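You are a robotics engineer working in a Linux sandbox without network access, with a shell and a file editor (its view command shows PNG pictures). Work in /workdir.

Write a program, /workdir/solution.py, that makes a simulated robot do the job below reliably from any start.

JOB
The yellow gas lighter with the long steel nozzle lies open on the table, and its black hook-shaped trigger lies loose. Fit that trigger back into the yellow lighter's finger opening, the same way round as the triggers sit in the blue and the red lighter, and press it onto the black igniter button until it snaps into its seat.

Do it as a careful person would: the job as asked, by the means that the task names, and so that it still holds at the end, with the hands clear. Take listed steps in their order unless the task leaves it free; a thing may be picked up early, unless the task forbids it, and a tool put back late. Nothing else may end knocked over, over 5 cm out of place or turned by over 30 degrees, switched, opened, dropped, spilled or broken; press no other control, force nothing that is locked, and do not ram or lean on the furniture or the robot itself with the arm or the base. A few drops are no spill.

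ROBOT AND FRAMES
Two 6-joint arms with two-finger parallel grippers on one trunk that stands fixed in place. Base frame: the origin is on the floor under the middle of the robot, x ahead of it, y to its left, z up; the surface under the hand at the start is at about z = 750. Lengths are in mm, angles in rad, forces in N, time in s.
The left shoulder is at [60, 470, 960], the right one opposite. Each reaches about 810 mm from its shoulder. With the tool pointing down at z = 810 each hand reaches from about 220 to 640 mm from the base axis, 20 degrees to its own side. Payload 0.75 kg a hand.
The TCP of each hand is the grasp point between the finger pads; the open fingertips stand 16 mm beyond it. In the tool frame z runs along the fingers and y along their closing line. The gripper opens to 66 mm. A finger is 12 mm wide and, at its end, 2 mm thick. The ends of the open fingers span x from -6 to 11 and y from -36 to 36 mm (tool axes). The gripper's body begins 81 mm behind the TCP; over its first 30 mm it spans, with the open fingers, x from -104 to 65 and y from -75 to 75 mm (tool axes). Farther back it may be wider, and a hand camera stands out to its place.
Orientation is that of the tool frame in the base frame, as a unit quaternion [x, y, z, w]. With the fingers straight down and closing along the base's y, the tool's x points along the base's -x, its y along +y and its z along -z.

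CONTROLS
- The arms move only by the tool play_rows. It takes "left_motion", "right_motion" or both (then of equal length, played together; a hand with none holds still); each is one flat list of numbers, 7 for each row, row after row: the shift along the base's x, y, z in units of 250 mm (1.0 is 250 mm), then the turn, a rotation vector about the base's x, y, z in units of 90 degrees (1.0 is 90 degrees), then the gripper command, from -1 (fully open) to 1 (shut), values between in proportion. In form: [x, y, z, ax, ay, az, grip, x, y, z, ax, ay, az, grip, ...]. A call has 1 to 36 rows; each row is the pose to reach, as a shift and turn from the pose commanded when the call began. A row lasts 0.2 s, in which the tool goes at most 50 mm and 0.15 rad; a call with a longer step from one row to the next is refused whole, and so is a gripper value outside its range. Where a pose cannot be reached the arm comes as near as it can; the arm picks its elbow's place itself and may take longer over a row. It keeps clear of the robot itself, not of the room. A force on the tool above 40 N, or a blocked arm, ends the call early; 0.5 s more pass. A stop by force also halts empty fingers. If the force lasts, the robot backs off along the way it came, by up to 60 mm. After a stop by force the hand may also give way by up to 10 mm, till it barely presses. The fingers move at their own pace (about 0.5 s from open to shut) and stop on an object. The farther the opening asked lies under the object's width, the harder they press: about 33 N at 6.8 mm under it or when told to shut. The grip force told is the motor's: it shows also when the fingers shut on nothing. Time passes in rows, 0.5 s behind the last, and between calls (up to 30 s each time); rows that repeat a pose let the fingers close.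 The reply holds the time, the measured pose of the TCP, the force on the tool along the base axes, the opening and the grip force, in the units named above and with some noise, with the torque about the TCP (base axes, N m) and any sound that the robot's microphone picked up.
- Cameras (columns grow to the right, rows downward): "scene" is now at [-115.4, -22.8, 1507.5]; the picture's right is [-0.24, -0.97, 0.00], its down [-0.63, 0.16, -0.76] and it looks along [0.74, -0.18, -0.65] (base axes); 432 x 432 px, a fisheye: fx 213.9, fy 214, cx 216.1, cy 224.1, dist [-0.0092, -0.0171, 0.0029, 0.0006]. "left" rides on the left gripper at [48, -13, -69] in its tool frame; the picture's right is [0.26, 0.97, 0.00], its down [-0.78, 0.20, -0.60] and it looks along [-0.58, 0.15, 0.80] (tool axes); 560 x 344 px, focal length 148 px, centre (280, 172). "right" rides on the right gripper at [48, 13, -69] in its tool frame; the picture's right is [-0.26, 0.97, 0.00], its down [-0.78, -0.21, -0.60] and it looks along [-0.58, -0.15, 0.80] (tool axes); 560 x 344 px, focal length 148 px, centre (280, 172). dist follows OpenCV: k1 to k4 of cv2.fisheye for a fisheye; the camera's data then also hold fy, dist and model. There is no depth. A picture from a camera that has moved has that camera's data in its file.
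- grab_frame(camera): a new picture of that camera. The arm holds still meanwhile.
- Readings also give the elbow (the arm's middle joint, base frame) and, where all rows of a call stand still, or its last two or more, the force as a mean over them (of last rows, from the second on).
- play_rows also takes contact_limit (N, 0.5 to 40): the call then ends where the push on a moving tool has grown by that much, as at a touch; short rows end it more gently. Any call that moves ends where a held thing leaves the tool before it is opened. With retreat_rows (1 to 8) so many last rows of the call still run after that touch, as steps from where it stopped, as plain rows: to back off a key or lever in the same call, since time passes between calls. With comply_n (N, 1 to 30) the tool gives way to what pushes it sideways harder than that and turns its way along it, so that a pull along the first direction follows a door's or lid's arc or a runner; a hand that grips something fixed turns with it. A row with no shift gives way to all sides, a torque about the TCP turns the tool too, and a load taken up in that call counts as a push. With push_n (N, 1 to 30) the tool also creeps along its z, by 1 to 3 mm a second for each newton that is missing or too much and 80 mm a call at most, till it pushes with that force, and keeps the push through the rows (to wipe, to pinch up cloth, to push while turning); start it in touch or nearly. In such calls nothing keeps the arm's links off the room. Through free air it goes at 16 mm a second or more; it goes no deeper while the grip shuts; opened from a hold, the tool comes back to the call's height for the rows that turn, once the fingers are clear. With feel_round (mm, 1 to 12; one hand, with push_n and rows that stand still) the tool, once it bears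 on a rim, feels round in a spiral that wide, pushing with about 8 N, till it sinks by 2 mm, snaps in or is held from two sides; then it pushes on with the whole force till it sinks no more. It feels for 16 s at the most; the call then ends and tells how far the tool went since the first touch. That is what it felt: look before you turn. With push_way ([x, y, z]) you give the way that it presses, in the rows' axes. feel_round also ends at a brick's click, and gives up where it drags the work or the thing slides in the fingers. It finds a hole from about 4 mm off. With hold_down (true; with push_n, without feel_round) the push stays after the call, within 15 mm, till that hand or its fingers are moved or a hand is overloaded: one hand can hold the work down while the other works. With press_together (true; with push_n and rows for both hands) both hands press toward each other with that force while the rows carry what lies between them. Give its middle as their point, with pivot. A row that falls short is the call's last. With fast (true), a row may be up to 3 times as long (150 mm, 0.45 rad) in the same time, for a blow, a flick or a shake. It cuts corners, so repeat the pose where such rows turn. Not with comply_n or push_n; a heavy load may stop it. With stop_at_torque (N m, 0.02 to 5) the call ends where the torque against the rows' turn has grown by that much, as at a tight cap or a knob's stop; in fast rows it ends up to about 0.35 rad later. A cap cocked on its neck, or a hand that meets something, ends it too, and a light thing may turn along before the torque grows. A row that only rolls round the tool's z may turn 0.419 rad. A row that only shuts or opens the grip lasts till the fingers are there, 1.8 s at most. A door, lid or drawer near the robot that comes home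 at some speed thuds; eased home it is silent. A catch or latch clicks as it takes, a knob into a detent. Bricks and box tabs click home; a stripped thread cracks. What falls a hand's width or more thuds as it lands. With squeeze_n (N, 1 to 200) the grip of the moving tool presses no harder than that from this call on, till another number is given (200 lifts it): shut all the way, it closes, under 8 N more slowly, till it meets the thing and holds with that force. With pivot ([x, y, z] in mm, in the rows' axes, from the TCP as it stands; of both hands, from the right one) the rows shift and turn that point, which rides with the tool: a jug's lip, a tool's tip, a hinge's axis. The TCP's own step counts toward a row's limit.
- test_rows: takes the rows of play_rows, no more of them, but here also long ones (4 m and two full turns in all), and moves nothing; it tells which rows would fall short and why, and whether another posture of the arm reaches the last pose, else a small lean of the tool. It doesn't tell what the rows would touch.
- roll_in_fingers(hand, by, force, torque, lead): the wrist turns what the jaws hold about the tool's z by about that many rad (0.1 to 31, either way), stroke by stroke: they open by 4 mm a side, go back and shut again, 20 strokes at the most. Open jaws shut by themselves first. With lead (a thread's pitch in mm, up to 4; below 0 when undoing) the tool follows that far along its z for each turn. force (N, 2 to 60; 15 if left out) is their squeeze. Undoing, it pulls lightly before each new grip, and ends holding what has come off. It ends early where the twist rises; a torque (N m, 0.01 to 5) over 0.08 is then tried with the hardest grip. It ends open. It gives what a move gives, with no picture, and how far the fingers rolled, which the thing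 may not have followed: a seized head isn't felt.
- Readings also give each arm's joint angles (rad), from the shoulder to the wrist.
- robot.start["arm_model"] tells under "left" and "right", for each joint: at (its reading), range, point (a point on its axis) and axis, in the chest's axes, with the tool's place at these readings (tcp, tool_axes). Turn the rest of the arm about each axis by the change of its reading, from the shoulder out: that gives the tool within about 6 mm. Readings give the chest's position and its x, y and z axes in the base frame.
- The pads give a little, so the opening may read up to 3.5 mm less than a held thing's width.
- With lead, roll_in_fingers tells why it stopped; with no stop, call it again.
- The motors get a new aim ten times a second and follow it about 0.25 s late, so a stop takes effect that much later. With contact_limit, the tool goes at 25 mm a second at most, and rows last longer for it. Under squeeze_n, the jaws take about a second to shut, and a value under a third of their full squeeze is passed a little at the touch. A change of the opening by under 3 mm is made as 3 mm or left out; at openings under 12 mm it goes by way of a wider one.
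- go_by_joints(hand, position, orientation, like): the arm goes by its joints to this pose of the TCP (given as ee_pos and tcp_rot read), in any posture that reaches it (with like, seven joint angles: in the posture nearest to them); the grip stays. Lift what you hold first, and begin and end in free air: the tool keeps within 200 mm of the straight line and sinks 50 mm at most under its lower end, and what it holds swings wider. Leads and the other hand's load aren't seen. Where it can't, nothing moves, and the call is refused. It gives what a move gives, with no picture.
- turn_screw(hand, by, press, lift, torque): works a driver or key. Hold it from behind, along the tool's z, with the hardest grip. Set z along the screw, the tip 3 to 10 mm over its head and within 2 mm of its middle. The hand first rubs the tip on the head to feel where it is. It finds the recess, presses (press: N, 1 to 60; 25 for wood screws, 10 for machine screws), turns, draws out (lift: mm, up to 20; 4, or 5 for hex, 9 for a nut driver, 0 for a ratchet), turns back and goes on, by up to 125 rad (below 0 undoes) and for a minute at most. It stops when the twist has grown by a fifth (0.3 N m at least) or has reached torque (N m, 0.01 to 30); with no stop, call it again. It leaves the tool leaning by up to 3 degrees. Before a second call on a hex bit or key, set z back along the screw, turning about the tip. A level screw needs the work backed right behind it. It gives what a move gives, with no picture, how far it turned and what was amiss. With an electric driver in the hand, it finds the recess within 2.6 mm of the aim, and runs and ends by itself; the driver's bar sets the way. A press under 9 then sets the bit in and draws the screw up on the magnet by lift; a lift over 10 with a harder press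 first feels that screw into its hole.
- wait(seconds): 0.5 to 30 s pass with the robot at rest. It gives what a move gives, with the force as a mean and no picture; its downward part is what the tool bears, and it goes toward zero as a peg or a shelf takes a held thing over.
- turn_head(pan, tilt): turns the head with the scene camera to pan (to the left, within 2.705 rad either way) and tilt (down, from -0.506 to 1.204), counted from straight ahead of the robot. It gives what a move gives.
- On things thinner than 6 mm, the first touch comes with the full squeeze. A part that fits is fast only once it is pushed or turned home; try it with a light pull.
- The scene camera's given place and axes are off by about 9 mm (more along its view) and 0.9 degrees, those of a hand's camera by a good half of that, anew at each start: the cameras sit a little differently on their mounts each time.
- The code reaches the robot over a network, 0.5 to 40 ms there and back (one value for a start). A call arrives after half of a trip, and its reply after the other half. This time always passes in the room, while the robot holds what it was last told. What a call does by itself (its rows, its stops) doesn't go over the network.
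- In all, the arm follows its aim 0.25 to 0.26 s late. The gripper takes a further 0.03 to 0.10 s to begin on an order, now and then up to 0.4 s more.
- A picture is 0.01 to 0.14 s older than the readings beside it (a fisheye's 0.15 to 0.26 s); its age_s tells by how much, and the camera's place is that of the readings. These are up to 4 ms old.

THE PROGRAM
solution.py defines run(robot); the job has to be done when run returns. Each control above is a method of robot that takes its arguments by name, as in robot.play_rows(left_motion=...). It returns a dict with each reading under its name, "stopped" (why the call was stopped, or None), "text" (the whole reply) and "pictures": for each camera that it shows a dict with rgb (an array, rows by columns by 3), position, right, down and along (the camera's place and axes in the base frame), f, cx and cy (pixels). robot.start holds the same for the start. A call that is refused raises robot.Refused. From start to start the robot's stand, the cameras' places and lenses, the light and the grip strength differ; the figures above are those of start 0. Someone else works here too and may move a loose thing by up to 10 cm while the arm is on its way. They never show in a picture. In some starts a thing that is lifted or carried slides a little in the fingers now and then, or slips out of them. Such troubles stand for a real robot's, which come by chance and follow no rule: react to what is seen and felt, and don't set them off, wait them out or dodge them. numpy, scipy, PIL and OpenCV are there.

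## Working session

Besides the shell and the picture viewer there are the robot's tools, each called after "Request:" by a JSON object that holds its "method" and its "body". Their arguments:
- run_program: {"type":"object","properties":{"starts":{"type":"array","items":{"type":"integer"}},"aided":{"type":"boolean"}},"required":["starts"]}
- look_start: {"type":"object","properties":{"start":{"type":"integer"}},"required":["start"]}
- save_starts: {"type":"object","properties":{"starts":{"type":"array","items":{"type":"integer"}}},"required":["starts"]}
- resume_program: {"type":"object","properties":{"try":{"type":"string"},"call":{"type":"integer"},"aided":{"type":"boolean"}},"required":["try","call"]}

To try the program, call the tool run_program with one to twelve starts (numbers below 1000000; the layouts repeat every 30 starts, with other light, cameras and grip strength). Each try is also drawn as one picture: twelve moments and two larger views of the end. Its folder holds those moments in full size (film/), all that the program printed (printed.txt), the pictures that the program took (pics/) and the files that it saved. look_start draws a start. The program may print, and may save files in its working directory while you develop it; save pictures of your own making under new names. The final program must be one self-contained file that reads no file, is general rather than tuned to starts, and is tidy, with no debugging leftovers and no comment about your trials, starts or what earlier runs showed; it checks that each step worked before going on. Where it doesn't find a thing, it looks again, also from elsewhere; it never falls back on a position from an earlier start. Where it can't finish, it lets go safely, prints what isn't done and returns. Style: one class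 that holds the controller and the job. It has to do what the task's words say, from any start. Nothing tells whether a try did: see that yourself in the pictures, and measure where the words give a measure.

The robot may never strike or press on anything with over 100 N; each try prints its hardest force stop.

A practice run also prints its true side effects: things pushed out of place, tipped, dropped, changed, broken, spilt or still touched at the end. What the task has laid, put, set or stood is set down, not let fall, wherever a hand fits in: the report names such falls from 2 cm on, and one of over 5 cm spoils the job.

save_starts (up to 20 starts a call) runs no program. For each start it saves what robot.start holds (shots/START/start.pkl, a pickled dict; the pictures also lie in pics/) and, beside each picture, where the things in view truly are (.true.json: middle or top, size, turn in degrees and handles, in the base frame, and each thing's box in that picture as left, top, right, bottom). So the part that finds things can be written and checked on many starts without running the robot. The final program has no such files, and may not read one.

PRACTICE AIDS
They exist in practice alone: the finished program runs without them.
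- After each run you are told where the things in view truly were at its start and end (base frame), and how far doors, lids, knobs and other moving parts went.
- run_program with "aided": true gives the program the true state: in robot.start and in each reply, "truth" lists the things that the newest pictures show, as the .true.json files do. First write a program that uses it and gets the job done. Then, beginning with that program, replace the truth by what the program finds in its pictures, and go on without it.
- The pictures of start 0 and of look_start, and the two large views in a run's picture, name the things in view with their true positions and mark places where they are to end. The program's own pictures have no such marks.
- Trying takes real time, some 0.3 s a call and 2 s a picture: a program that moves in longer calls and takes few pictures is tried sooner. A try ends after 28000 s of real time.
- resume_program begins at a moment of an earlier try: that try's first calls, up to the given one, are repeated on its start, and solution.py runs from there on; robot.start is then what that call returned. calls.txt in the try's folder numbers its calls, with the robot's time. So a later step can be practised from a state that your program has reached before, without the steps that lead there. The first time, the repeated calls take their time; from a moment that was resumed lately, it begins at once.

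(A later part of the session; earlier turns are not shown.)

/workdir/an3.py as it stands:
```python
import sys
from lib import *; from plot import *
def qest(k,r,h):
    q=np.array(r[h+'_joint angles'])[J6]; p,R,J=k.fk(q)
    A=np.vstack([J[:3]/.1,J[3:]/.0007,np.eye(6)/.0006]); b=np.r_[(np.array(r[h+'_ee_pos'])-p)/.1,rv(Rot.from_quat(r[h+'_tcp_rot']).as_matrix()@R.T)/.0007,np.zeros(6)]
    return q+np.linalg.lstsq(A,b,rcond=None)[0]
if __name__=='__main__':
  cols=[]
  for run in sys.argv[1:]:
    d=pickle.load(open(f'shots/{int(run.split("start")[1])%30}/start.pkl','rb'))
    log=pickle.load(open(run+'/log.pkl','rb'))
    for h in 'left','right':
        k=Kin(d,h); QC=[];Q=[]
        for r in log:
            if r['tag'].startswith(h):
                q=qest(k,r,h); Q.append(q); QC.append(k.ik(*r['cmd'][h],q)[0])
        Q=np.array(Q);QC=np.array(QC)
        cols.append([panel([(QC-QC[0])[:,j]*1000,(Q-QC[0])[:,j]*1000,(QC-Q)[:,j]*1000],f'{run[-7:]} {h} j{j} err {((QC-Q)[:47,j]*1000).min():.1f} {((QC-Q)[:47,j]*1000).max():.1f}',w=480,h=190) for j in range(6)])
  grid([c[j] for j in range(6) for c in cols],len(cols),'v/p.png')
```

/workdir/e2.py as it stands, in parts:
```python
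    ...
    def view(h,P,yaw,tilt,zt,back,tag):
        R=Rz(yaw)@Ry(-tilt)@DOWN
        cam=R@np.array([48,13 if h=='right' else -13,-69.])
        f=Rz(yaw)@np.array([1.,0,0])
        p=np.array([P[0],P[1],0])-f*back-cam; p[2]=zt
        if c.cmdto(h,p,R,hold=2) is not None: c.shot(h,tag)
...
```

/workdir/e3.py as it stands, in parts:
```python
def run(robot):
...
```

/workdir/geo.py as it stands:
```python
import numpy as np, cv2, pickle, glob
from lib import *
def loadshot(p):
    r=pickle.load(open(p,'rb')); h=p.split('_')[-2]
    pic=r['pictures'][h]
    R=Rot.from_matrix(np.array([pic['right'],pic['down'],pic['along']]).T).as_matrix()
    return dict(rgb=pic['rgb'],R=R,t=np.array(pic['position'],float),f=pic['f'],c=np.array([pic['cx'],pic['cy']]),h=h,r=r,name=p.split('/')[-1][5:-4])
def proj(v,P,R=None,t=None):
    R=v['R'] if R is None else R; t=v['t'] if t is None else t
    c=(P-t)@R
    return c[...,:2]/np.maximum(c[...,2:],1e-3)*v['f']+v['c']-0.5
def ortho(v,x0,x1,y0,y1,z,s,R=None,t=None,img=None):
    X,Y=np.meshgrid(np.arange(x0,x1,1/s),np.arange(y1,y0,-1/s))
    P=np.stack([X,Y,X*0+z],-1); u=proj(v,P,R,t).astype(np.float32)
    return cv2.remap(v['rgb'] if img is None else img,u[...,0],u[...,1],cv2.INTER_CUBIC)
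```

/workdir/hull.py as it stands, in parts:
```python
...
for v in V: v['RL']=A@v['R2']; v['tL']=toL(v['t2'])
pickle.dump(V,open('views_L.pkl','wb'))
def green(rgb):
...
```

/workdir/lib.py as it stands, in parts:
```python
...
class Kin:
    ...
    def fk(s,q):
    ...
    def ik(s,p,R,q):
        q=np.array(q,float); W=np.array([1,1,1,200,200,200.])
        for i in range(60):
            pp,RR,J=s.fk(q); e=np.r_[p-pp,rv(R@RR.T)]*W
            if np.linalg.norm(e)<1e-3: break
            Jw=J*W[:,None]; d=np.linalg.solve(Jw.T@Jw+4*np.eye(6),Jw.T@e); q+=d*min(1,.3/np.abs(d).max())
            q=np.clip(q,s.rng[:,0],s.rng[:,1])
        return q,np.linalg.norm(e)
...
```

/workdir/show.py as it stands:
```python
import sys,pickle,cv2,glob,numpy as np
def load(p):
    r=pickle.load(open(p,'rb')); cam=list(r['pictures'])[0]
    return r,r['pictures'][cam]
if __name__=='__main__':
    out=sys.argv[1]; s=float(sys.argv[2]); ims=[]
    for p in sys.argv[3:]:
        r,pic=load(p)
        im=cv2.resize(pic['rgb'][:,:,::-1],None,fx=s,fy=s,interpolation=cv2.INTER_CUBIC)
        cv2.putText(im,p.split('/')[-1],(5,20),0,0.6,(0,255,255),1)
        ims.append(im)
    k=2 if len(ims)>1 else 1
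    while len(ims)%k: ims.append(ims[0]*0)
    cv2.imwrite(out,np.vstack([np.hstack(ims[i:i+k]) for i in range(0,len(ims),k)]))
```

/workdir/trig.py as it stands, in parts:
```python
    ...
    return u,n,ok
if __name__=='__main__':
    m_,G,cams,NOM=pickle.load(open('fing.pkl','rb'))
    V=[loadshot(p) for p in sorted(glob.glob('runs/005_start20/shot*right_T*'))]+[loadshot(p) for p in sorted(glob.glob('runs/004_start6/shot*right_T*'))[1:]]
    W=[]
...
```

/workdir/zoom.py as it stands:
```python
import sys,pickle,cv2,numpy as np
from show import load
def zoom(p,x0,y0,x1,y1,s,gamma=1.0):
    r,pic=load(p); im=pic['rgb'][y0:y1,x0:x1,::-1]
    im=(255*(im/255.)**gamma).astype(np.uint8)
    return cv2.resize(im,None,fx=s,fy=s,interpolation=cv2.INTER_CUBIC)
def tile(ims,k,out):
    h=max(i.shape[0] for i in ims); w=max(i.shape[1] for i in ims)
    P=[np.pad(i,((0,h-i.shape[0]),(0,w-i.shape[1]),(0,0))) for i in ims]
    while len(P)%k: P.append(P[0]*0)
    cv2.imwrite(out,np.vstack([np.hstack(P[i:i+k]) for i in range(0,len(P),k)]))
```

View /workdir/v/a.png

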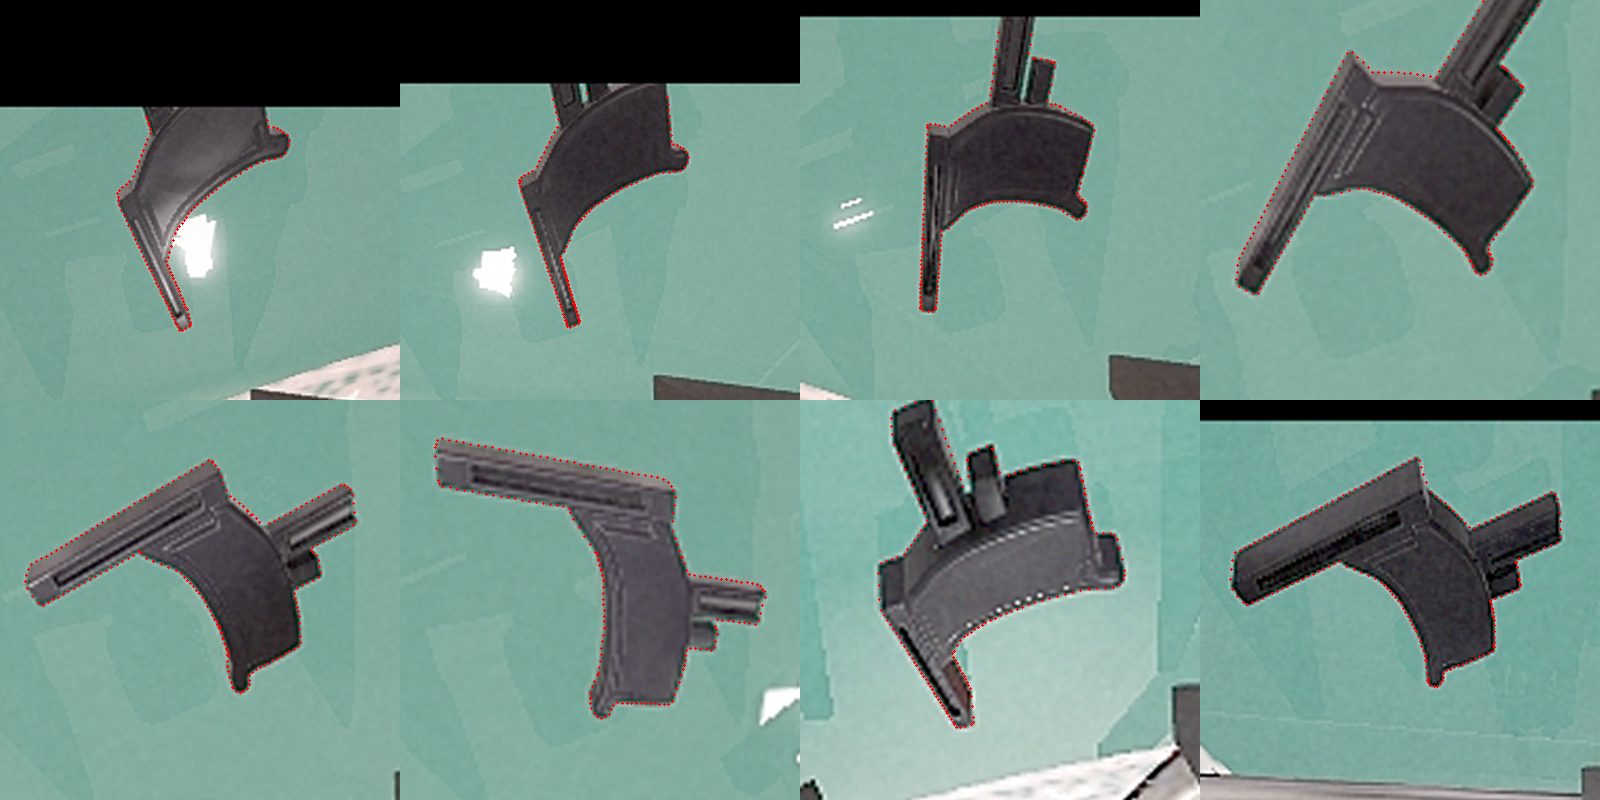

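```bash
cd /workdir && python3 - <<'E'
from an3 import *
np.set_printoptions(precision=2,suppress=True,linewidth=170)
def series(run,h,f):
    d=pickle.load(open(f'shots/{int(run.split("start")[1])%30}/start.pkl','rb')); k=Kin(d,h)
    log=pickle.load(open(run+'/log.pkl','rb')); QC=[];Q=[]
    for r in log:
        if f(r['tag']):
            q=qest(k,r,h); Q.append(q); QC.append(k.ik(*r['cmd'][h],q)[0])
    return k,np.array(Q),np.array(QC)
S=[series('runs/005_start20','left',lambda t:t.startswith('fr'))]+[series(r,h,lambda t:t.startswith(h)) for r in('runs/006_start20','runs/006_start5') for h in('left','right')]
for k,Q,QC in S:
    E=(QC-Q)[1:]*1000; dq=np.diff(Q,axis=0)*1000
    J=k.fk(Q.mean(0))[2]; Ji=np.linalg.inv(J)
    print('Ji S J col1',(Ji[:,:3]@J[:3])[:,1],'z only',(Ji[:,2:3]@J[2:3])[:,1])
    for j in range(6):
        m=np.abs(dq[:,j])>1.5
        A=np.c_[np.ones(len(E)),np.sign(dq[:,j])]
        if j in(2,4): A=np.c_[A,E[:,1]]
        x=np.linalg.lstsq(A[m],E[m,j],rcond=None)[0]
        print('  j',j,x,'rms %.1f'%(A[m]@x-E[m,j]).std(),end=';')
    print()
E
```

```text
Ji S J col1 [ 0.    0.29  1.26 -0.   -1.55  0.  ] z only [ 0.    0.6   0.71 -0.   -1.31  0.  ]
  j 0 [-1.33  2.77] rms 0.6;  j 1 [-0.77 21.44] rms 1.2;  j 2 [-16.83   7.55  -0.06] rms 2.3;  j 3 [0. 0.] rms nan;  j 4 [7.65 3.84 0.01] rms 1.3;  j 5 [-4.74  3.31] rms 0.7;
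Ji S J col1 [ 0.    0.3   1.25 -0.   -1.56  0.  ] z only [ 0.    0.67  0.59 -0.   -1.26  0.  ]
  j 0 [-0.38  2.61] rms 0.9;  j 1 [-8.28 24.21] rms 2.2;  j 2 [-5.41  2.7  -0.02] rms 3.0;  j 3 [1.3  1.77] rms 1.8;  j 4 [-6.17  2.9   0.06] rms 2.6;  j 5 [0.3  2.37] rms 3.0;
Ji S J col1 [ 0.    0.06  1.78  0.   -1.84 -0.  ] z only [ 0.    0.58  0.79  0.   -1.37 -0.  ]
  j 0 [0.43 2.24] rms 0.9;  j 1 [-18.4   23.77] rms 3.3;  j 2 [-6.43  2.58 -0.12] rms 5.4;  j 3 [-0.43  2.14] rms 2.1;  j 4 [ 0.58 -0.36  0.2 ] rms 3.1;  j 5 [2.34 2.29] rms 1.9;
Ji S J col1 [-0.    0.3   1.25  0.   -1.55 -0.  ] z only [-0.    0.66  0.6   0.   -1.26 -0.  ]
  j 0 [-0.29  2.45] rms 1.8;  j 1 [-4.4  23.09] rms 3.6;  j 2 [-7.85  7.55 -0.27] rms 4.8;  j 3 [0.48 1.69] rms 1.7;  j 4 [-9.16  1.24  0.21] rms 4.0;  j 5 [1.44 3.35] rms 3.3;
Ji S J col1 [ 0.    0.04  1.8   0.   -1.84  0.  ] z only [ 0.    0.56  0.82  0.   -1.38  0.  ]
  j 0 [-1.01  2.18] rms 2.0;  j 1 [-23.08  21.57] rms 12.3;  j 2 [ 0.41  4.59 -0.37] rms 7.1;  j 3 [1.65 1.49] rms 2.5;  j 4 [-8.78 -1.02  0.24] rms 4.2;  j 5 [-0.51  1.88] rms 2.8;
numpy/_core/_methods.py:222: RuntimeWarning: Degrees of freedom <= 0 for slice
  ret = _var(a, axis=axis, dtype=dtype, out=out, ddof=ddof,
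numpy/_core/_methods.py:180: RuntimeWarning: invalid value encountered in divide
  arrmean = um.true_divide(arrmean, div, out=arrmean,
numpy/_core/_methods.py:214: RuntimeWarning: invalid value encountered in scalar divide
  ret = ret.dtype.type(ret / rcount)
```

```bash
cd /workdir && cat > vis.py <<'E'
import numpy as np, cv2
from scipy.ndimage import gaussian_filter1d, map_coordinates
from scipy.spatial.transform import Rotation

def turn(v): return Rotation.from_rotvec(v).as_matrix()
def rotvec(R): return Rotation.from_matrix(R).as_rotvec()
def frame(R=None, p=(0, 0, 0)):
    T = np.eye(4)
    if R is not None: T[:3, :3] = R
    T[:3, 3] = p
    return T
def inv(T): return frame(T[:3, :3].T, -T[:3, :3].T @ T[:3, 3])
def apply(T, P): return np.asarray(P, float) @ T[:3, :3].T + T[:3, 3]
def yawed(deg, p=(0, 0, 0)): return frame(turn([0, 0, np.radians(deg)]), p)
def offset(x): return frame(turn(x[3:]), x[:3])
def coords(T): return np.r_[T[:3, 3], rotvec(T[:3, :3])]
def unit(v): return v / (np.linalg.norm(v, axis=-1, keepdims=True) + 1e-12)

def project(view, P):
    return P[..., :2] / np.maximum(P[..., 2:], 1e-3) * view['f'] + view['c']

def edge_model(walls, pitch=1.0):
    """walls: (points, closed, z0, z1, colour weights). Material lies left of the way."""
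    rows = []
    for k, (pts, closed, z0, z1, colour) in enumerate(walls):
        pts = np.array(pts, float)
        ends = np.roll(pts, -1, 0) if closed else pts[1:]
        normals = []
        for a, b in zip(pts, ends):
            d = unit(b - a); n = np.array([d[1], -d[0], 0]); normals.append(n)
            count = pitch[k][len(normals) - 1] if isinstance(pitch, list) else max(1, round(np.linalg.norm(b - a) / pitch))
            for s in (np.arange(count) + .5) / count:
                for z, cap in ((z0, -1), (z1, 1)):
                    rows.append(np.r_[a + s * (b - a), z, d, 0, n, 0, 0, cap, colour, k])
        for i in range(0 if closed else 1, len(normals)):
            if np.cross(normals[i - 1], normals[i])[2] > .3 or isinstance(pitch, list):
                for s in (.25, .75):
                    rows.append(np.r_[pts[i], z0 + s * (z1 - z0), 0, 0, 1, normals[i - 1], normals[i], colour, k])
    rows = np.array(rows)
    return dict(point=rows[:, :3], along=rows[:, 3:6], face1=rows[:, 6:9], face2=rows[:, 9:12], colour=rows[:, 12:15], wall=rows[:, 15].astype(int),
                solids=[(np.array(p, float), z0, z1) for p, closed, z0, z1, _ in walls if closed])

def draw_solids(view, model, T, scale=4):
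    h, w = view['rgb'].shape[:2]
    mask = np.zeros((h * scale, w * scale), np.uint8)
    for pts, z0, z1 in model['solids']:
        low, high = (project(view, apply(T, np.c_[pts, np.full(len(pts), z)])) for z in (z0, z1))
        sides = [np.array([low[i - 1], low[i], high[i], high[i - 1]]) for i in range(len(pts))]
        for face in [low, high] + sides:
            cv2.fillPoly(mask, [np.round(np.clip((face + .5) * scale - .5, -1e4, 1e4) * 16).astype(np.int32)], 1, shift=4)
    return mask

def outline(view, model, T, hidden=None):
    """Silhouette points of the model at pose T in the camera: index, pixel, outward normal."""
    eye = inv(T)[:3, 3] - model['point']
    idx = np.flatnonzero((eye * model['face1']).sum(1) * (eye * model['face2']).sum(1) < 0)
    P = model['point'][idx]; C = apply(T, P); u = project(view, C)
    d = project(view, apply(T, P + .01 * model['along'][idx])) - u
    out = project(view, apply(T, P + .01 * (model['face1'][idx] + model['face2'][idx]))) - u
    n = unit(np.c_[d[:, 1], -d[:, 0]]); n *= np.sign((n * out).sum(1))[:, None]
    h, w = view['rgb'].shape[:2]
    ok = (C[:, 2] > 10) & (u > 3).all(1) & (u < [w - 4, h - 4]).all(1)
    if model.get('self_hiding', True) and model['solids']:
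        mask = draw_solids(view, model, T)
        for gap in (.5, 1.2, 2):
            q = np.round((u + gap * n + .5) * 4 - .5).astype(int).clip(0, [4 * w - 1, 4 * h - 1])
            ok &= mask[q[:, 1], q[:, 0]] == 0
    if hidden is not None:
        q = np.round(u).astype(int).clip(0, [w - 1, h - 1]); ok &= hidden[q[:, 1], q[:, 0]] == 0
    return idx[ok], u[ok], n[ok]

def find_edges(view, u, n, colour, reach):
    """Offset along n of the steepest rise of the weighted colour, and its steepness."""
    s = np.arange(-reach - 1, reach + 1.01, .25)
    P = (u[:, None] + s[None, :, None] * n[:, None])
    prof = sum(colour[:, k, None] * map_coordinates(view['img'][..., k], [P[..., 1], P[..., 0]], order=1, mode='nearest') for k in range(3))
    g = gaussian_filter1d(prof, 2.5, axis=1, order=1) * 4
    k = 4 + (g[:, 4:-4] * (1 - .3 * (s[4:-4] / reach) ** 2)).argmax(1); i = np.arange(len(u))
    for _ in range(2):
        k = np.clip(k + (g[i, k + 1] > g[i, k]) - 1 * (g[i, k - 1] > g[i, k]), 1, len(s) - 2)
    l, c, r = g[i, k - 1], g[i, k], g[i, k + 1]
    return s[k] + .25 * np.clip(.5 * (l - r) / np.minimum(l - 2 * c + r, -1e-9), -1, 1), c
E
cat > ligfit.py <<'E'
import pickle, glob
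from vis import *
from geo import loadshot
from zoom import tile
np.set_printoptions(precision=2,suppress=True,linewidth=170)
YG=(-1,1,0); DK=(.7,.3,0)
# counter-clockwise outline (material on the left)
side1=[(-135.3,-2.5),(-135.8,-8),(-135.3,-14),(-133.3,-18.5),(-129.5,-21.3),(-124,-22.5),(-112,-23),(-98,-22.7),(-81,-21.7)]
side2=[(-70,-20.7),(-58,-20.6),(-46,-20.2),(-34,-19.2),(-22,-18),(-10,-16.7),(-1,-15.5),(.3,-13),(2,-12),(13,-11.8)]
side3=[(13,1.4),(-2,1.4),(-4.5,3.5),(-7,8.5),(-10,13.5),(-14,17.5),(-19,20.2),(-25,21.5),(-32,21.8),(-44,21.2),(-58,19.8),(-74,17.9),(-90,16),(-106,13.3),(-120,10.2),(-130,7.5),(-133.8,5),(-135.3,0)]
guard=[(-49,17.6),(-45,18.2),(-36,18.4),(-27,18.3),(-22,17.3),(-17,14.8),(-13.5,11)]
back=[(-52,-1),(-52.8,2.5)]; back2=[(-52.6,9),(-51.8,13),(-50,16.6)]
chan=[(-15,-4.8),(-25,-7),(-35,-8.7),(-42,-9.2),(-46,-8.5)]
housing=[(-77,1.8),(-59.6,1.8),(-59.6,9.2),(-77,9.2)]; button=[(-60,3.9),(-51.4,3.9),(-51.4,8),(-60,8)]
W0=[(side1,False,6,9,YG),(side2,False,6,9,YG),(side3,False,6,9,YG),(guard,False,5,9,YG),(back2,False,2,5,YG),(chan,False,2,5,YG),
    (housing,True,5.5,12.5,DK),(button,True,7,11,DK),([(22,-10),(90,-10)],False,7.5,10.5,YG),([(90,-1),(22,-1)],False,7.5,10.5,YG)]
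CNT=[[max(1,round(np.linalg.norm(np.subtract(b,a))/1.5)) for a,b in zip(p,p[1:]+p[:1])] for p,*_ in W0]
x0=np.concatenate([np.r_[np.ravel(w[0]),w[2],w[3]] for w in W0])
def walls(x):
    out=[];k=0
    for w in W0: n=2*len(w[0]); out.append((x[k:k+n].reshape(-1,2),w[1],x[k+n],x[k+n+1],w[4])); k+=n+2
    return out
def fingers(v,mount,w):
    m=np.zeros((344,560),np.uint8); A=np.array([8.41,.2,16.69]);C=np.array([-1.78,.21,16.47])
    for sy in(-1,1):
        P=np.array([A,C,C+70*np.array([-.343,.089,-1]),A+60*np.array([.206,.422,-1]),A+[20,35,-50],A+[16,0,-60],A+[0,45,-60]])+[0,w/2,0]
        u=project(v,apply(inv(mount),P*[1,sy,1])); cv2.fillConvexPoly(m,cv2.convexHull(np.clip(u,-3000,3000).astype(np.int32)),1)
    return cv2.dilate(m,np.ones((7,7)))
if __name__=='__main__':
    m_,G,cams,NOM=pickle.load(open('fing.pkl','rb'))
    def mount(st,h): c=cams[G.index((st,h))]; return frame(turn(c[:3]/57.3)@NOM[h][0],NOM[h][1]+c[3:])
    V=pickle.load(open('views_L.pkl','rb'))
    for v in V: v['T0']=inv(frame(v['RL'],v['tL'])); v['m']=mount(20,'left'); v['tool']=frame(v['R'],v['t'])@inv(frame(*NOM['left']))
    for run,st in (('005_start20',20),('004_start6',6)):
        for p in sorted(glob.glob(f'runs/{run}/shot*_L*')):
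            v=loadshot(p) ; h=v['h']
            if (st==20 and h=='left') or (st==20 and int(v['name'][:3])>85): continue
            t=[t for t in v['r']['truth'] if t['name']=='gas lighter' and t['centre'][1]>-200][0]
            v['m']=mount(st,h); v['tool']=frame(v['R'],v['t'])@inv(frame(*NOM[h]))
            v['T0']=inv(v['tool']@v['m'])@yawed(t['yaw'],np.r_[t['centre'][:2],750]); V.append(v)
    for v in V: v['c']=np.array([279.5,171.5]); v['img']=v['rgb'].astype(np.float32); v['T']=v['T0'].copy(); v['hid']=fingers(v,v['m'],66)
    x=x0.copy(); nx=len(x); piv=frame(None,(-40,0,9))
    for k,rad in enumerate([14,10,7,5,3,2,2,2,1.5,1.5,1.5,1.5]):
        M=edge_model(walls(x),CNT); free=k>4
        dP=[]
        for j in range(nx if free else 0): y=x.copy(); y[j]+=1e-4; dP.append(edge_model(walls(y),CNT)['point'])
        H=np.zeros((nx+6*len(V),)*2); b=np.zeros(len(H)); R=[];WL=[]
        for gi,v in enumerate(V):
            T=v['T']; idx,u,n=outline(v,M,T,v['hid'])
            if rad>4: s=M['wall'][idx]; s=(s<3)|(s>7); idx,u,n=idx[s],u[s],n[s]
            r,s=find_edges(v,u,n,M['colour'][idx],rad); w=(s>4)/(1+(r/(rad/4))**2)/.3**2/3*np.where(M['wall'][idx]>7,.3,1)
            J=np.zeros((len(u),nx+6))
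            for j,d in enumerate(dP): J[:,j]=((project(v,apply(T,d[idx]))-u)*n).sum(1)/1e-4
            for j in range(6): J[:,nx+j]=((project(v,apply(T@piv@offset(1e-5*np.eye(6)[j])@inv(piv),M['point'][idx]))-u)*n).sum(1)/1e-5
            ii=nx+6*gi+np.arange(6); ix=np.r_[np.arange(nx),ii]; H[np.ix_(ix,ix)]+=J.T@(J*w[:,None]); b[ix]+=J.T@(w*r)
            PR=np.array([10,10,10,.04,.04,.06])*(1 if k>2 else np.array([1,1,.3,.1,.1,1])); H[ii,ii]+=1/PR**2; b[ii]-=coords(inv(piv)@inv(v['T0'])@T@piv)/PR**2
            R+=list(r[s>4]); WL+=list(M['wall'][idx][s>4]); v['res']=np.median(np.abs(r))
        lam=np.full(nx,4.); kk=0
        for wi,w_ in enumerate(W0):
            kk+=2*len(w_[0])+2
            if wi<3: lam[kk-1]=1e6
            lam[kk-2]=.5
        ii=np.arange(nx); H[ii,ii]+=lam; b[ii]-=lam*(x-x0); d=np.linalg.solve(H,b); x+=d[:nx]
        for gi,v in enumerate(V): v['T']=v['T']@piv@offset(d[nx+6*gi:nx+6*gi+6])@inv(piv)
        R=np.abs(R);WL=np.array(WL); print(rad,np.median(R),np.array([np.median(R[WL==i]) if (WL==i).any() else 0 for i in range(10)]))
    for w in walls(x): print([tuple(a) for a in w[0].round(1).tolist()],round(w[2],1),round(w[3],1))
    for v in V[::2]:
        T=v['tool']@v['m']@v['T']@piv; print(v['name'],'%.2f'%v['res'],T[:3,3],np.degrees(rotvec(T[:3,:3])))
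    pickle.dump(walls(x),open('lig.pkl','wb'))
E
time python3 ligfit.py
```

```text
14 0.8181012953345108 [0.53 0.88 0.73 0.   0.   0.   0.   0.   0.38 1.34]
10 0.40199256471760314 [0.23 0.41 0.31 0.   0.   0.   0.   0.   0.34 0.9 ]
7 0.36131420662435715 [0.24 0.37 0.27 0.   0.   0.   0.   0.   0.34 0.86]
5 0.3441979047100719 [0.23 0.36 0.25 0.   0.   0.   0.   0.   0.3  0.88]
3 0.39635146114807973 [0.18 0.3  0.25 0.85 2.68 0.62 1.24 0.84 0.23 0.7 ]
2 0.365692863432847 [0.19 0.28 0.24 0.7  1.92 0.53 0.92 0.56 0.22 0.83]
2 0.19634506913949168 [0.13 0.15 0.16 0.47 1.15 0.19 0.78 0.41 0.13 0.19]
2 0.1684938109307225 [0.13 0.14 0.15 0.32 0.56 0.15 0.7  0.32 0.12 0.12]
1.5 0.15704945179472157 [0.13 0.13 0.14 0.24 0.28 0.13 0.56 0.27 0.12 0.12]
1.5 0.14676953757769912 [0.13 0.12 0.13 0.22 0.18 0.13 0.43 0.25 0.12 0.11]
1.5 0.1428497528817988 [0.13 0.12 0.13 0.2  0.15 0.13 0.4  0.23 0.12 0.11]
1.5 0.14250816415501966 [0.13 0.12 0.13 0.19 0.14 0.13 0.39 0.22 0.12 0.11]
[(-134.7, -2.6), (-135.4, -8.2), (-135.4, -14.1), (-133.4, -18.8), (-129.6, -21.4), (-124.0, -22.4), (-112.0, -22.9), (-98.0, -22.8), (-81.0, -21.7)] 5.0 9.0
[(-70.0, -20.6), (-58.0, -20.7), (-46.0, -20.6), (-34.1, -19.7), (-22.0, -18.4), (-9.9, -16.9), (-0.7, -15.6), (0.5, -12.8), (2.0, -12.3), (13.0, -12.1)] 8.3 9.0
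[(13.0, 1.8), (-2.4, 1.9), (-5.4, 3.1), (-7.8, 8.1), (-10.3, 13.4), (-14.3, 17.5), (-18.9, 20.0), (-25.0, 21.5), (-31.8, 21.9), (-44.2, 21.4), (-57.8, 20.2), (-74.1, 18.3), (-90.1, 16.4), (-106.0, 13.9), (-120.2, 10.8), (-130.4, 8.1), (-133.9, 5.3), (-135.4, 0.0)] 7.5 9.0
[(-48.7, 16.9), (-45.6, 18.0), (-36.0, 18.3), (-27.3, 18.5), (-21.6, 17.3), (-17.1, 15.0), (-13.4, 11.1)] 7.3 9.2
[(-51.7, 8.8), (-50.9, 12.8), (-49.5, 16.4)] 2.7 4.6
[(-14.8, -6.0), (-24.9, -7.5), (-35.5, -9.2), (-41.8, -9.3), (-45.9, -8.2)] 1.6 4.6
[(-76.3, 1.7), (-60.4, 1.8), (-59.8, 9.1), (-76.4, 9.7)] 6.2 12.8
[(-60.0, 3.8), (-51.5, 4.0), (-51.4, 8.1), (-60.0, 8.0)] 8.2 11.7
[(22.0, -10.3), (90.0, -9.9)] 9.6 10.2
[(90.0, 0.2), (22.0, -0.0)] 7.8 10.3
013_left_L 0.12 [342.7    6.99 756.37] [ 0.71 -0.48  1.74]
015_left_L 0.11 [343.22   6.79 755.9 ] [-0.84 -0.73  1.63]
017_left_L 0.12 [342.65   8.11 756.22] [0.4  0.01 1.6 ]
019_left_L 0.11 [341.42   7.27 756.69] [1.08 0.51 1.67]
021_left_L 0.18 [340.72   7.12 756.22] [-0.37 -0.07  1.63]
023_left_L 0.13 [341.82   8.16 755.88] [-0.02 -0.05  1.44]
025_left_L 0.17 [341.22   9.18 757.12] [ 0.1  -0.09  1.77]
027_left_L 0.22 [340.61   9.07 756.69] [0.81 0.02 1.55]
029_left_L 0.13 [342.14   9.09 756.86] [ 0.98 -0.18  1.66]
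031_left_L 0.12 [341.46   7.6  756.53] [0.87 0.1  1.7 ]
033_left_L 0.17 [340.86   7.13 756.39] [-0.38  0.05  1.6 ]
035_left_L 0.12 [343.12   8.08 755.75] [-0.11 -0.18  1.61]
037_left_L 0.12 [343.49   7.58 755.98] [ 0.89 -0.57  1.66]
039_left_L 0.15 [344.21   7.33 756.72] [-0.67 -0.99  1.61]
041_left_L 0.13 [343.4    8.76 756.35] [1.97 0.25 1.73]
043_left_L 0.14 [342.38   9.66 756.46] [ 0.49 -0.51  1.71]
045_left_L 0.15 [341.63   9.03 757.78] [ 1.22 -0.16  1.77]
077_right_L 0.13 [337.95  11.06 761.27] [1.59 0.34 1.93]
079_right_L 0.14 [338.71  11.27 760.19] [1.27 0.31 2.14]
081_right_L 0.12 [339.44  12.74 759.54] [1.44 0.59 2.22]
083_right_L 0.10 [338.39  13.83 759.38] [1.5  0.73 2.06]
085_right_L 0.12 [339.23  11.53 759.86] [1.28 0.47 2.22]
02_left_L2 0.11 [341.38  99.07 759.67] [-2.48 -1.14 -0.44]
04_left_L3 0.16 [336.21  99.62 759.82] [-1.66 -0.2  -0.84]
06_left_L4 0.19 [341.56  98.78 759.84] [-2.91 -0.3  -0.66]
11_right_L6 1.26 [338.04 104.   755.34] [ -2.12   0.56 -21.83]
real	0m34.217s
user	0m34.662s
sys	0m0.333s
```

```bash
cd /workdir && ls && cat lib.py && cat vis.py
```

```text
an3.py
crop.py
e1.py
e2.py
e3.py
fing.pkl
fing.py
geo.py
hull.py
lib.py
lig.pkl
ligfit.py
pics
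plot.py
runs
sfm.py
sfm_L.pkl
shots
show.py
solution.py
start0
trig.pkl
trig.py
v
views_L.pkl
vis.py
zoom.py
import numpy as np, cv2, pickle, json
from scipy.spatial.transform import Rotation as Rot
DOWN = np.array([[-1.,0,0],[0,1,0],[0,0,-1]])
def Rz(d): return Rot.from_euler('z',d,degrees=True).as_matrix()
def Ry(d): return Rot.from_euler('y',d,degrees=True).as_matrix()
def Rx(d): return Rot.from_euler('x',d,degrees=True).as_matrix()
def rv(R): return Rot.from_matrix(R).as_rotvec()
def ex(v): return Rot.from_rotvec(v).as_matrix()
J6=[0,1,3,4,5,6]
class Kin:
    def __init__(s,start,h):
        m=start['arm_model'][h]
        s.at=np.array(m['at'])[J6]; s.pt=np.array(m['point'])[J6]+[0,0,960.]; a=np.array(m['axis'])[J6]; s.ax=a/np.linalg.norm(a,axis=1)[:,None]
        s.rng=np.array(m['range'])[J6]
        s.p0=np.array(m['tcp'])+[0,0,960.]; s.R0=Rot.from_matrix(np.array(m['tool_axes']).T).as_matrix()
    def fk(s,q):
        R=np.eye(3); t=np.zeros(3); A=[];P=[]
        for i in range(6):
            A.append(R@s.ax[i]); P.append(R@s.pt[i]+t)
            Ri=ex(s.ax[i]*(q[i]-s.at[i])); t=t+R@(s.pt[i]-Ri@s.pt[i]); R=R@Ri
        p=R@s.p0+t
        A=np.array(A);P=np.array(P)
        J=np.vstack([np.cross(A,p-P).T,A.T])
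        return p,R@s.R0,J
    def ik(s,p,R,q):
        q=np.array(q,float); W=np.array([1,1,1,200,200,200.])
        for i in range(60):
            pp,RR,J=s.fk(q); e=np.r_[p-pp,rv(R@RR.T)]*W
            if np.linalg.norm(e)<1e-3: break
            Jw=J*W[:,None]; d=np.linalg.solve(Jw.T@Jw+4*np.eye(6),Jw.T@e); q+=d*min(1,.3/np.abs(d).max())
            q=np.clip(q,s.rng[:,0],s.rng[:,1])
        return q,np.linalg.norm(e)
class Ctl:
    def __init__(s, robot):
        s.r=robot; s.last=dict(robot.start); s.grip={'left':-1.,'right':-1.}; s.n=0; s.log=[]
        s.kin={h:Kin(robot.start,h) for h in s.grip}
        s.cmd={h:(s.pos(h),s.rot(h)) for h in s.grip}
    def pos(s,h): return np.array(s.last[h+'_ee_pos'],float)
    def rot(s,h): return Rot.from_quat(s.last[h+'_tcp_rot']).as_matrix()
    def q(s,h): return np.array(s.last[h+'_joint angles'],float)[J6]
    def force(s,h): return np.array(s.last[h+'_ft_force'],float)
    def upd(s,r,tag=''):
        s.last={**s.last,**r}
        s.log.append({**{k:v for k,v in r.items() if k!='pictures'},'cmd':dict(s.cmd),'tag':tag})
        return r
    def save(s): pickle.dump(s.log,open('log.pkl','wb'))
    def rel(s,h,dp,dr=np.zeros(3),grip=None,step=40.,hold=0,n=None,tag='',**kw):
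        if grip is not None: s.grip[h]=grip
        dp=np.array(dp,float); dr=np.array(dr,float)
        if n is None: n=int(max(1,np.ceil(np.linalg.norm(dp)/step),np.ceil(np.linalg.norm(dr)/0.13)))
        rows=[]
        for i in list(range(1,n+1))+[n]*hold:
            rows+=list(dp*i/n/250)+list(dr*i/n/(np.pi/2))+[s.grip[h]]
        r=s.r.play_rows(**{h+'_motion':[float(x) for x in rows]},**kw)
        s.cmd[h]=(s.cmd[h][0]+dp,ex(dr)@s.cmd[h][1])
        return s.upd(r,tag)
    def cmdto(s,h,p,R,**kw):
        q,e=s.kin[h].ik(np.array(p,float),R,s.q(h))
        if e>1 or q[2]<.15:
            print('unreachable',h,p,e,q); return None
        return s.rel(h,np.array(p,float)-s.cmd[h][0],rv(R@s.cmd[h][1].T),**kw)
    def goto(s,h,p,R,it=1,**kw):
        for k in range(it):
            dp=np.array(p,float)-s.pos(h); dr=Rot.from_matrix(R@s.rot(h).T).as_rotvec()
            r=s.rel(h,dp,dr,**kw)
            print('goto',h,np.round(p,1),'->',s.pos(h),'rot err',np.round(np.degrees(Rot.from_matrix(R@s.rot(h).T).as_rotvec()),2),'F',s.force(h),r['stopped'])
        return r
    def shot(s,cam,tag=''):
        r=s.r.grab_frame(camera=cam)
        s.last={**s.last,**r}
        s.n+=1
        pickle.dump({k:v for k,v in s.last.items() if k!='arm_model'},open(f'shot_{s.n:03d}_{cam}_{tag}.pkl','wb'))
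        return r
    def truth(s,name):
        return [t for t in s.last['truth'] if t['name']==name]
import numpy as np, cv2
from scipy.ndimage import gaussian_filter1d, map_coordinates
from scipy.spatial.transform import Rotation

def turn(v): return Rotation.from_rotvec(v).as_matrix()
def rotvec(R): return Rotation.from_matrix(R).as_rotvec()
def frame(R=None, p=(0, 0, 0)):
    T = np.eye(4)
    if R is not None: T[:3, :3] = R
    T[:3, 3] = p
    return T
def inv(T): return frame(T[:3, :3].T, -T[:3, :3].T @ T[:3, 3])
def apply(T, P): return np.asarray(P, float) @ T[:3, :3].T + T[:3, 3]
def yawed(deg, p=(0, 0, 0)): return frame(turn([0, 0, np.radians(deg)]), p)
def offset(x): return frame(turn(x[3:]), x[:3])
def coords(T): return np.r_[T[:3, 3], rotvec(T[:3, :3])]
def unit(v): return v / (np.linalg.norm(v, axis=-1, keepdims=True) + 1e-12)

def project(view, P):
    return P[..., :2] / np.maximum(P[..., 2:], 1e-3) * view['f'] + view['c']

def edge_model(walls, pitch=1.0):
    """walls: (points, closed, z0, z1, colour weights). Material lies left of the way."""
    rows = []
    for k, (pts, closed, z0, z1, colour) in enumerate(walls):
        pts = np.array(pts, float)
        ends = np.roll(pts, -1, 0) if closed else pts[1:]
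        normals = []
        for a, b in zip(pts, ends):
            d = unit(b - a); n = np.array([d[1], -d[0], 0]); normals.append(n)
            count = pitch[k][len(normals) - 1] if isinstance(pitch, list) else max(1, round(np.linalg.norm(b - a) / pitch))
            for s in (np.arange(count) + .5) / count:
                for z, cap in ((z0, -1), (z1, 1)):
                    rows.append(np.r_[a + s * (b - a), z, d, 0, n, 0, 0, cap, colour, k])
        for i in range(0 if closed else 1, len(normals)):
            if np.cross(normals[i - 1], normals[i])[2] > .3 or isinstance(pitch, list):
                for s in (.25, .75):
                    rows.append(np.r_[pts[i], z0 + s * (z1 - z0), 0, 0, 1, normals[i - 1], normals[i], colour, k])
    rows = np.array(rows)
    return dict(point=rows[:, :3], along=rows[:, 3:6], face1=rows[:, 6:9], face2=rows[:, 9:12], colour=rows[:, 12:15], wall=rows[:, 15].astype(int),
                solids=[(np.array(p, float), z0, z1) for p, closed, z0, z1, _ in walls if closed])

def draw_solids(view, model, T, scale=4):
    h, w = view['rgb'].shape[:2]
    mask = np.zeros((h * scale, w * scale), np.uint8)
    for pts, z0, z1 in model['solids']:
        low, high = (project(view, apply(T, np.c_[pts, np.full(len(pts), z)])) for z in (z0, z1))
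        sides = [np.array([low[i - 1], low[i], high[i], high[i - 1]]) for i in range(len(pts))]
        for face in [low, high] + sides:
            cv2.fillPoly(mask, [np.round(np.clip((face + .5) * scale - .5, -1e4, 1e4) * 16).astype(np.int32)], 1, shift=4)
    return mask

def outline(view, model, T, hidden=None):
    """Silhouette points of the model at pose T in the camera: index, pixel, outward normal."""
    eye = inv(T)[:3, 3] - model['point']
    idx = np.flatnonzero((eye * model['face1']).sum(1) * (eye * model['face2']).sum(1) < 0)
    P = model['point'][idx]; C = apply(T, P); u = project(view, C)
    d = project(view, apply(T, P + .01 * model['along'][idx])) - u
    out = project(view, apply(T, P + .01 * (model['face1'][idx] + model['face2'][idx]))) - u
    n = unit(np.c_[d[:, 1], -d[:, 0]]); n *= np.sign((n * out).sum(1))[:, None]
    h, w = view['rgb'].shape[:2]
    ok = (C[:, 2] > 10) & (u > 3).all(1) & (u < [w - 4, h - 4]).all(1)
    if model.get('self_hiding', True) and model['solids']:
        mask = draw_solids(view, model, T)
        for gap in (.5, 1.2, 2):
            q = np.round((u + gap * n + .5) * 4 - .5).astype(int).clip(0, [4 * w - 1, 4 * h - 1])
            ok &= mask[q[:, 1], q[:, 0]] == 0
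    if hidden is not None:
        q = np.round(u).astype(int).clip(0, [w - 1, h - 1]); ok &= hidden[q[:, 1], q[:, 0]] == 0
    return idx[ok], u[ok], n[ok]

def find_edges(view, u, n, colour, reach):
    """Offset along n of the steepest rise of the weighted colour, and its steepness."""
    s = np.arange(-reach - 1, reach + 1.01, .25)
    P = (u[:, None] + s[None, :, None] * n[:, None])
    prof = sum(colour[:, k, None] * map_coordinates(view['img'][..., k], [P[..., 1], P[..., 0]], order=1, mode='nearest') for k in range(3))
    g = gaussian_filter1d(prof, 2.5, axis=1, order=1) * 4
    k = 4 + (g[:, 4:-4] * (1 - .3 * (s[4:-4] / reach) ** 2)).argmax(1); i = np.arange(len(u))
    for _ in range(2):
        k = np.clip(k + (g[i, k + 1] > g[i, k]) - 1 * (g[i, k - 1] > g[i, k]), 1, len(s) - 2)
    l, c, r = g[i, k - 1], g[i, k], g[i, k + 1]
    return s[k] + .25 * np.clip(.5 * (l - r) / np.minimum(l - 2 * c + r, -1e-9), -1, 1), c
```

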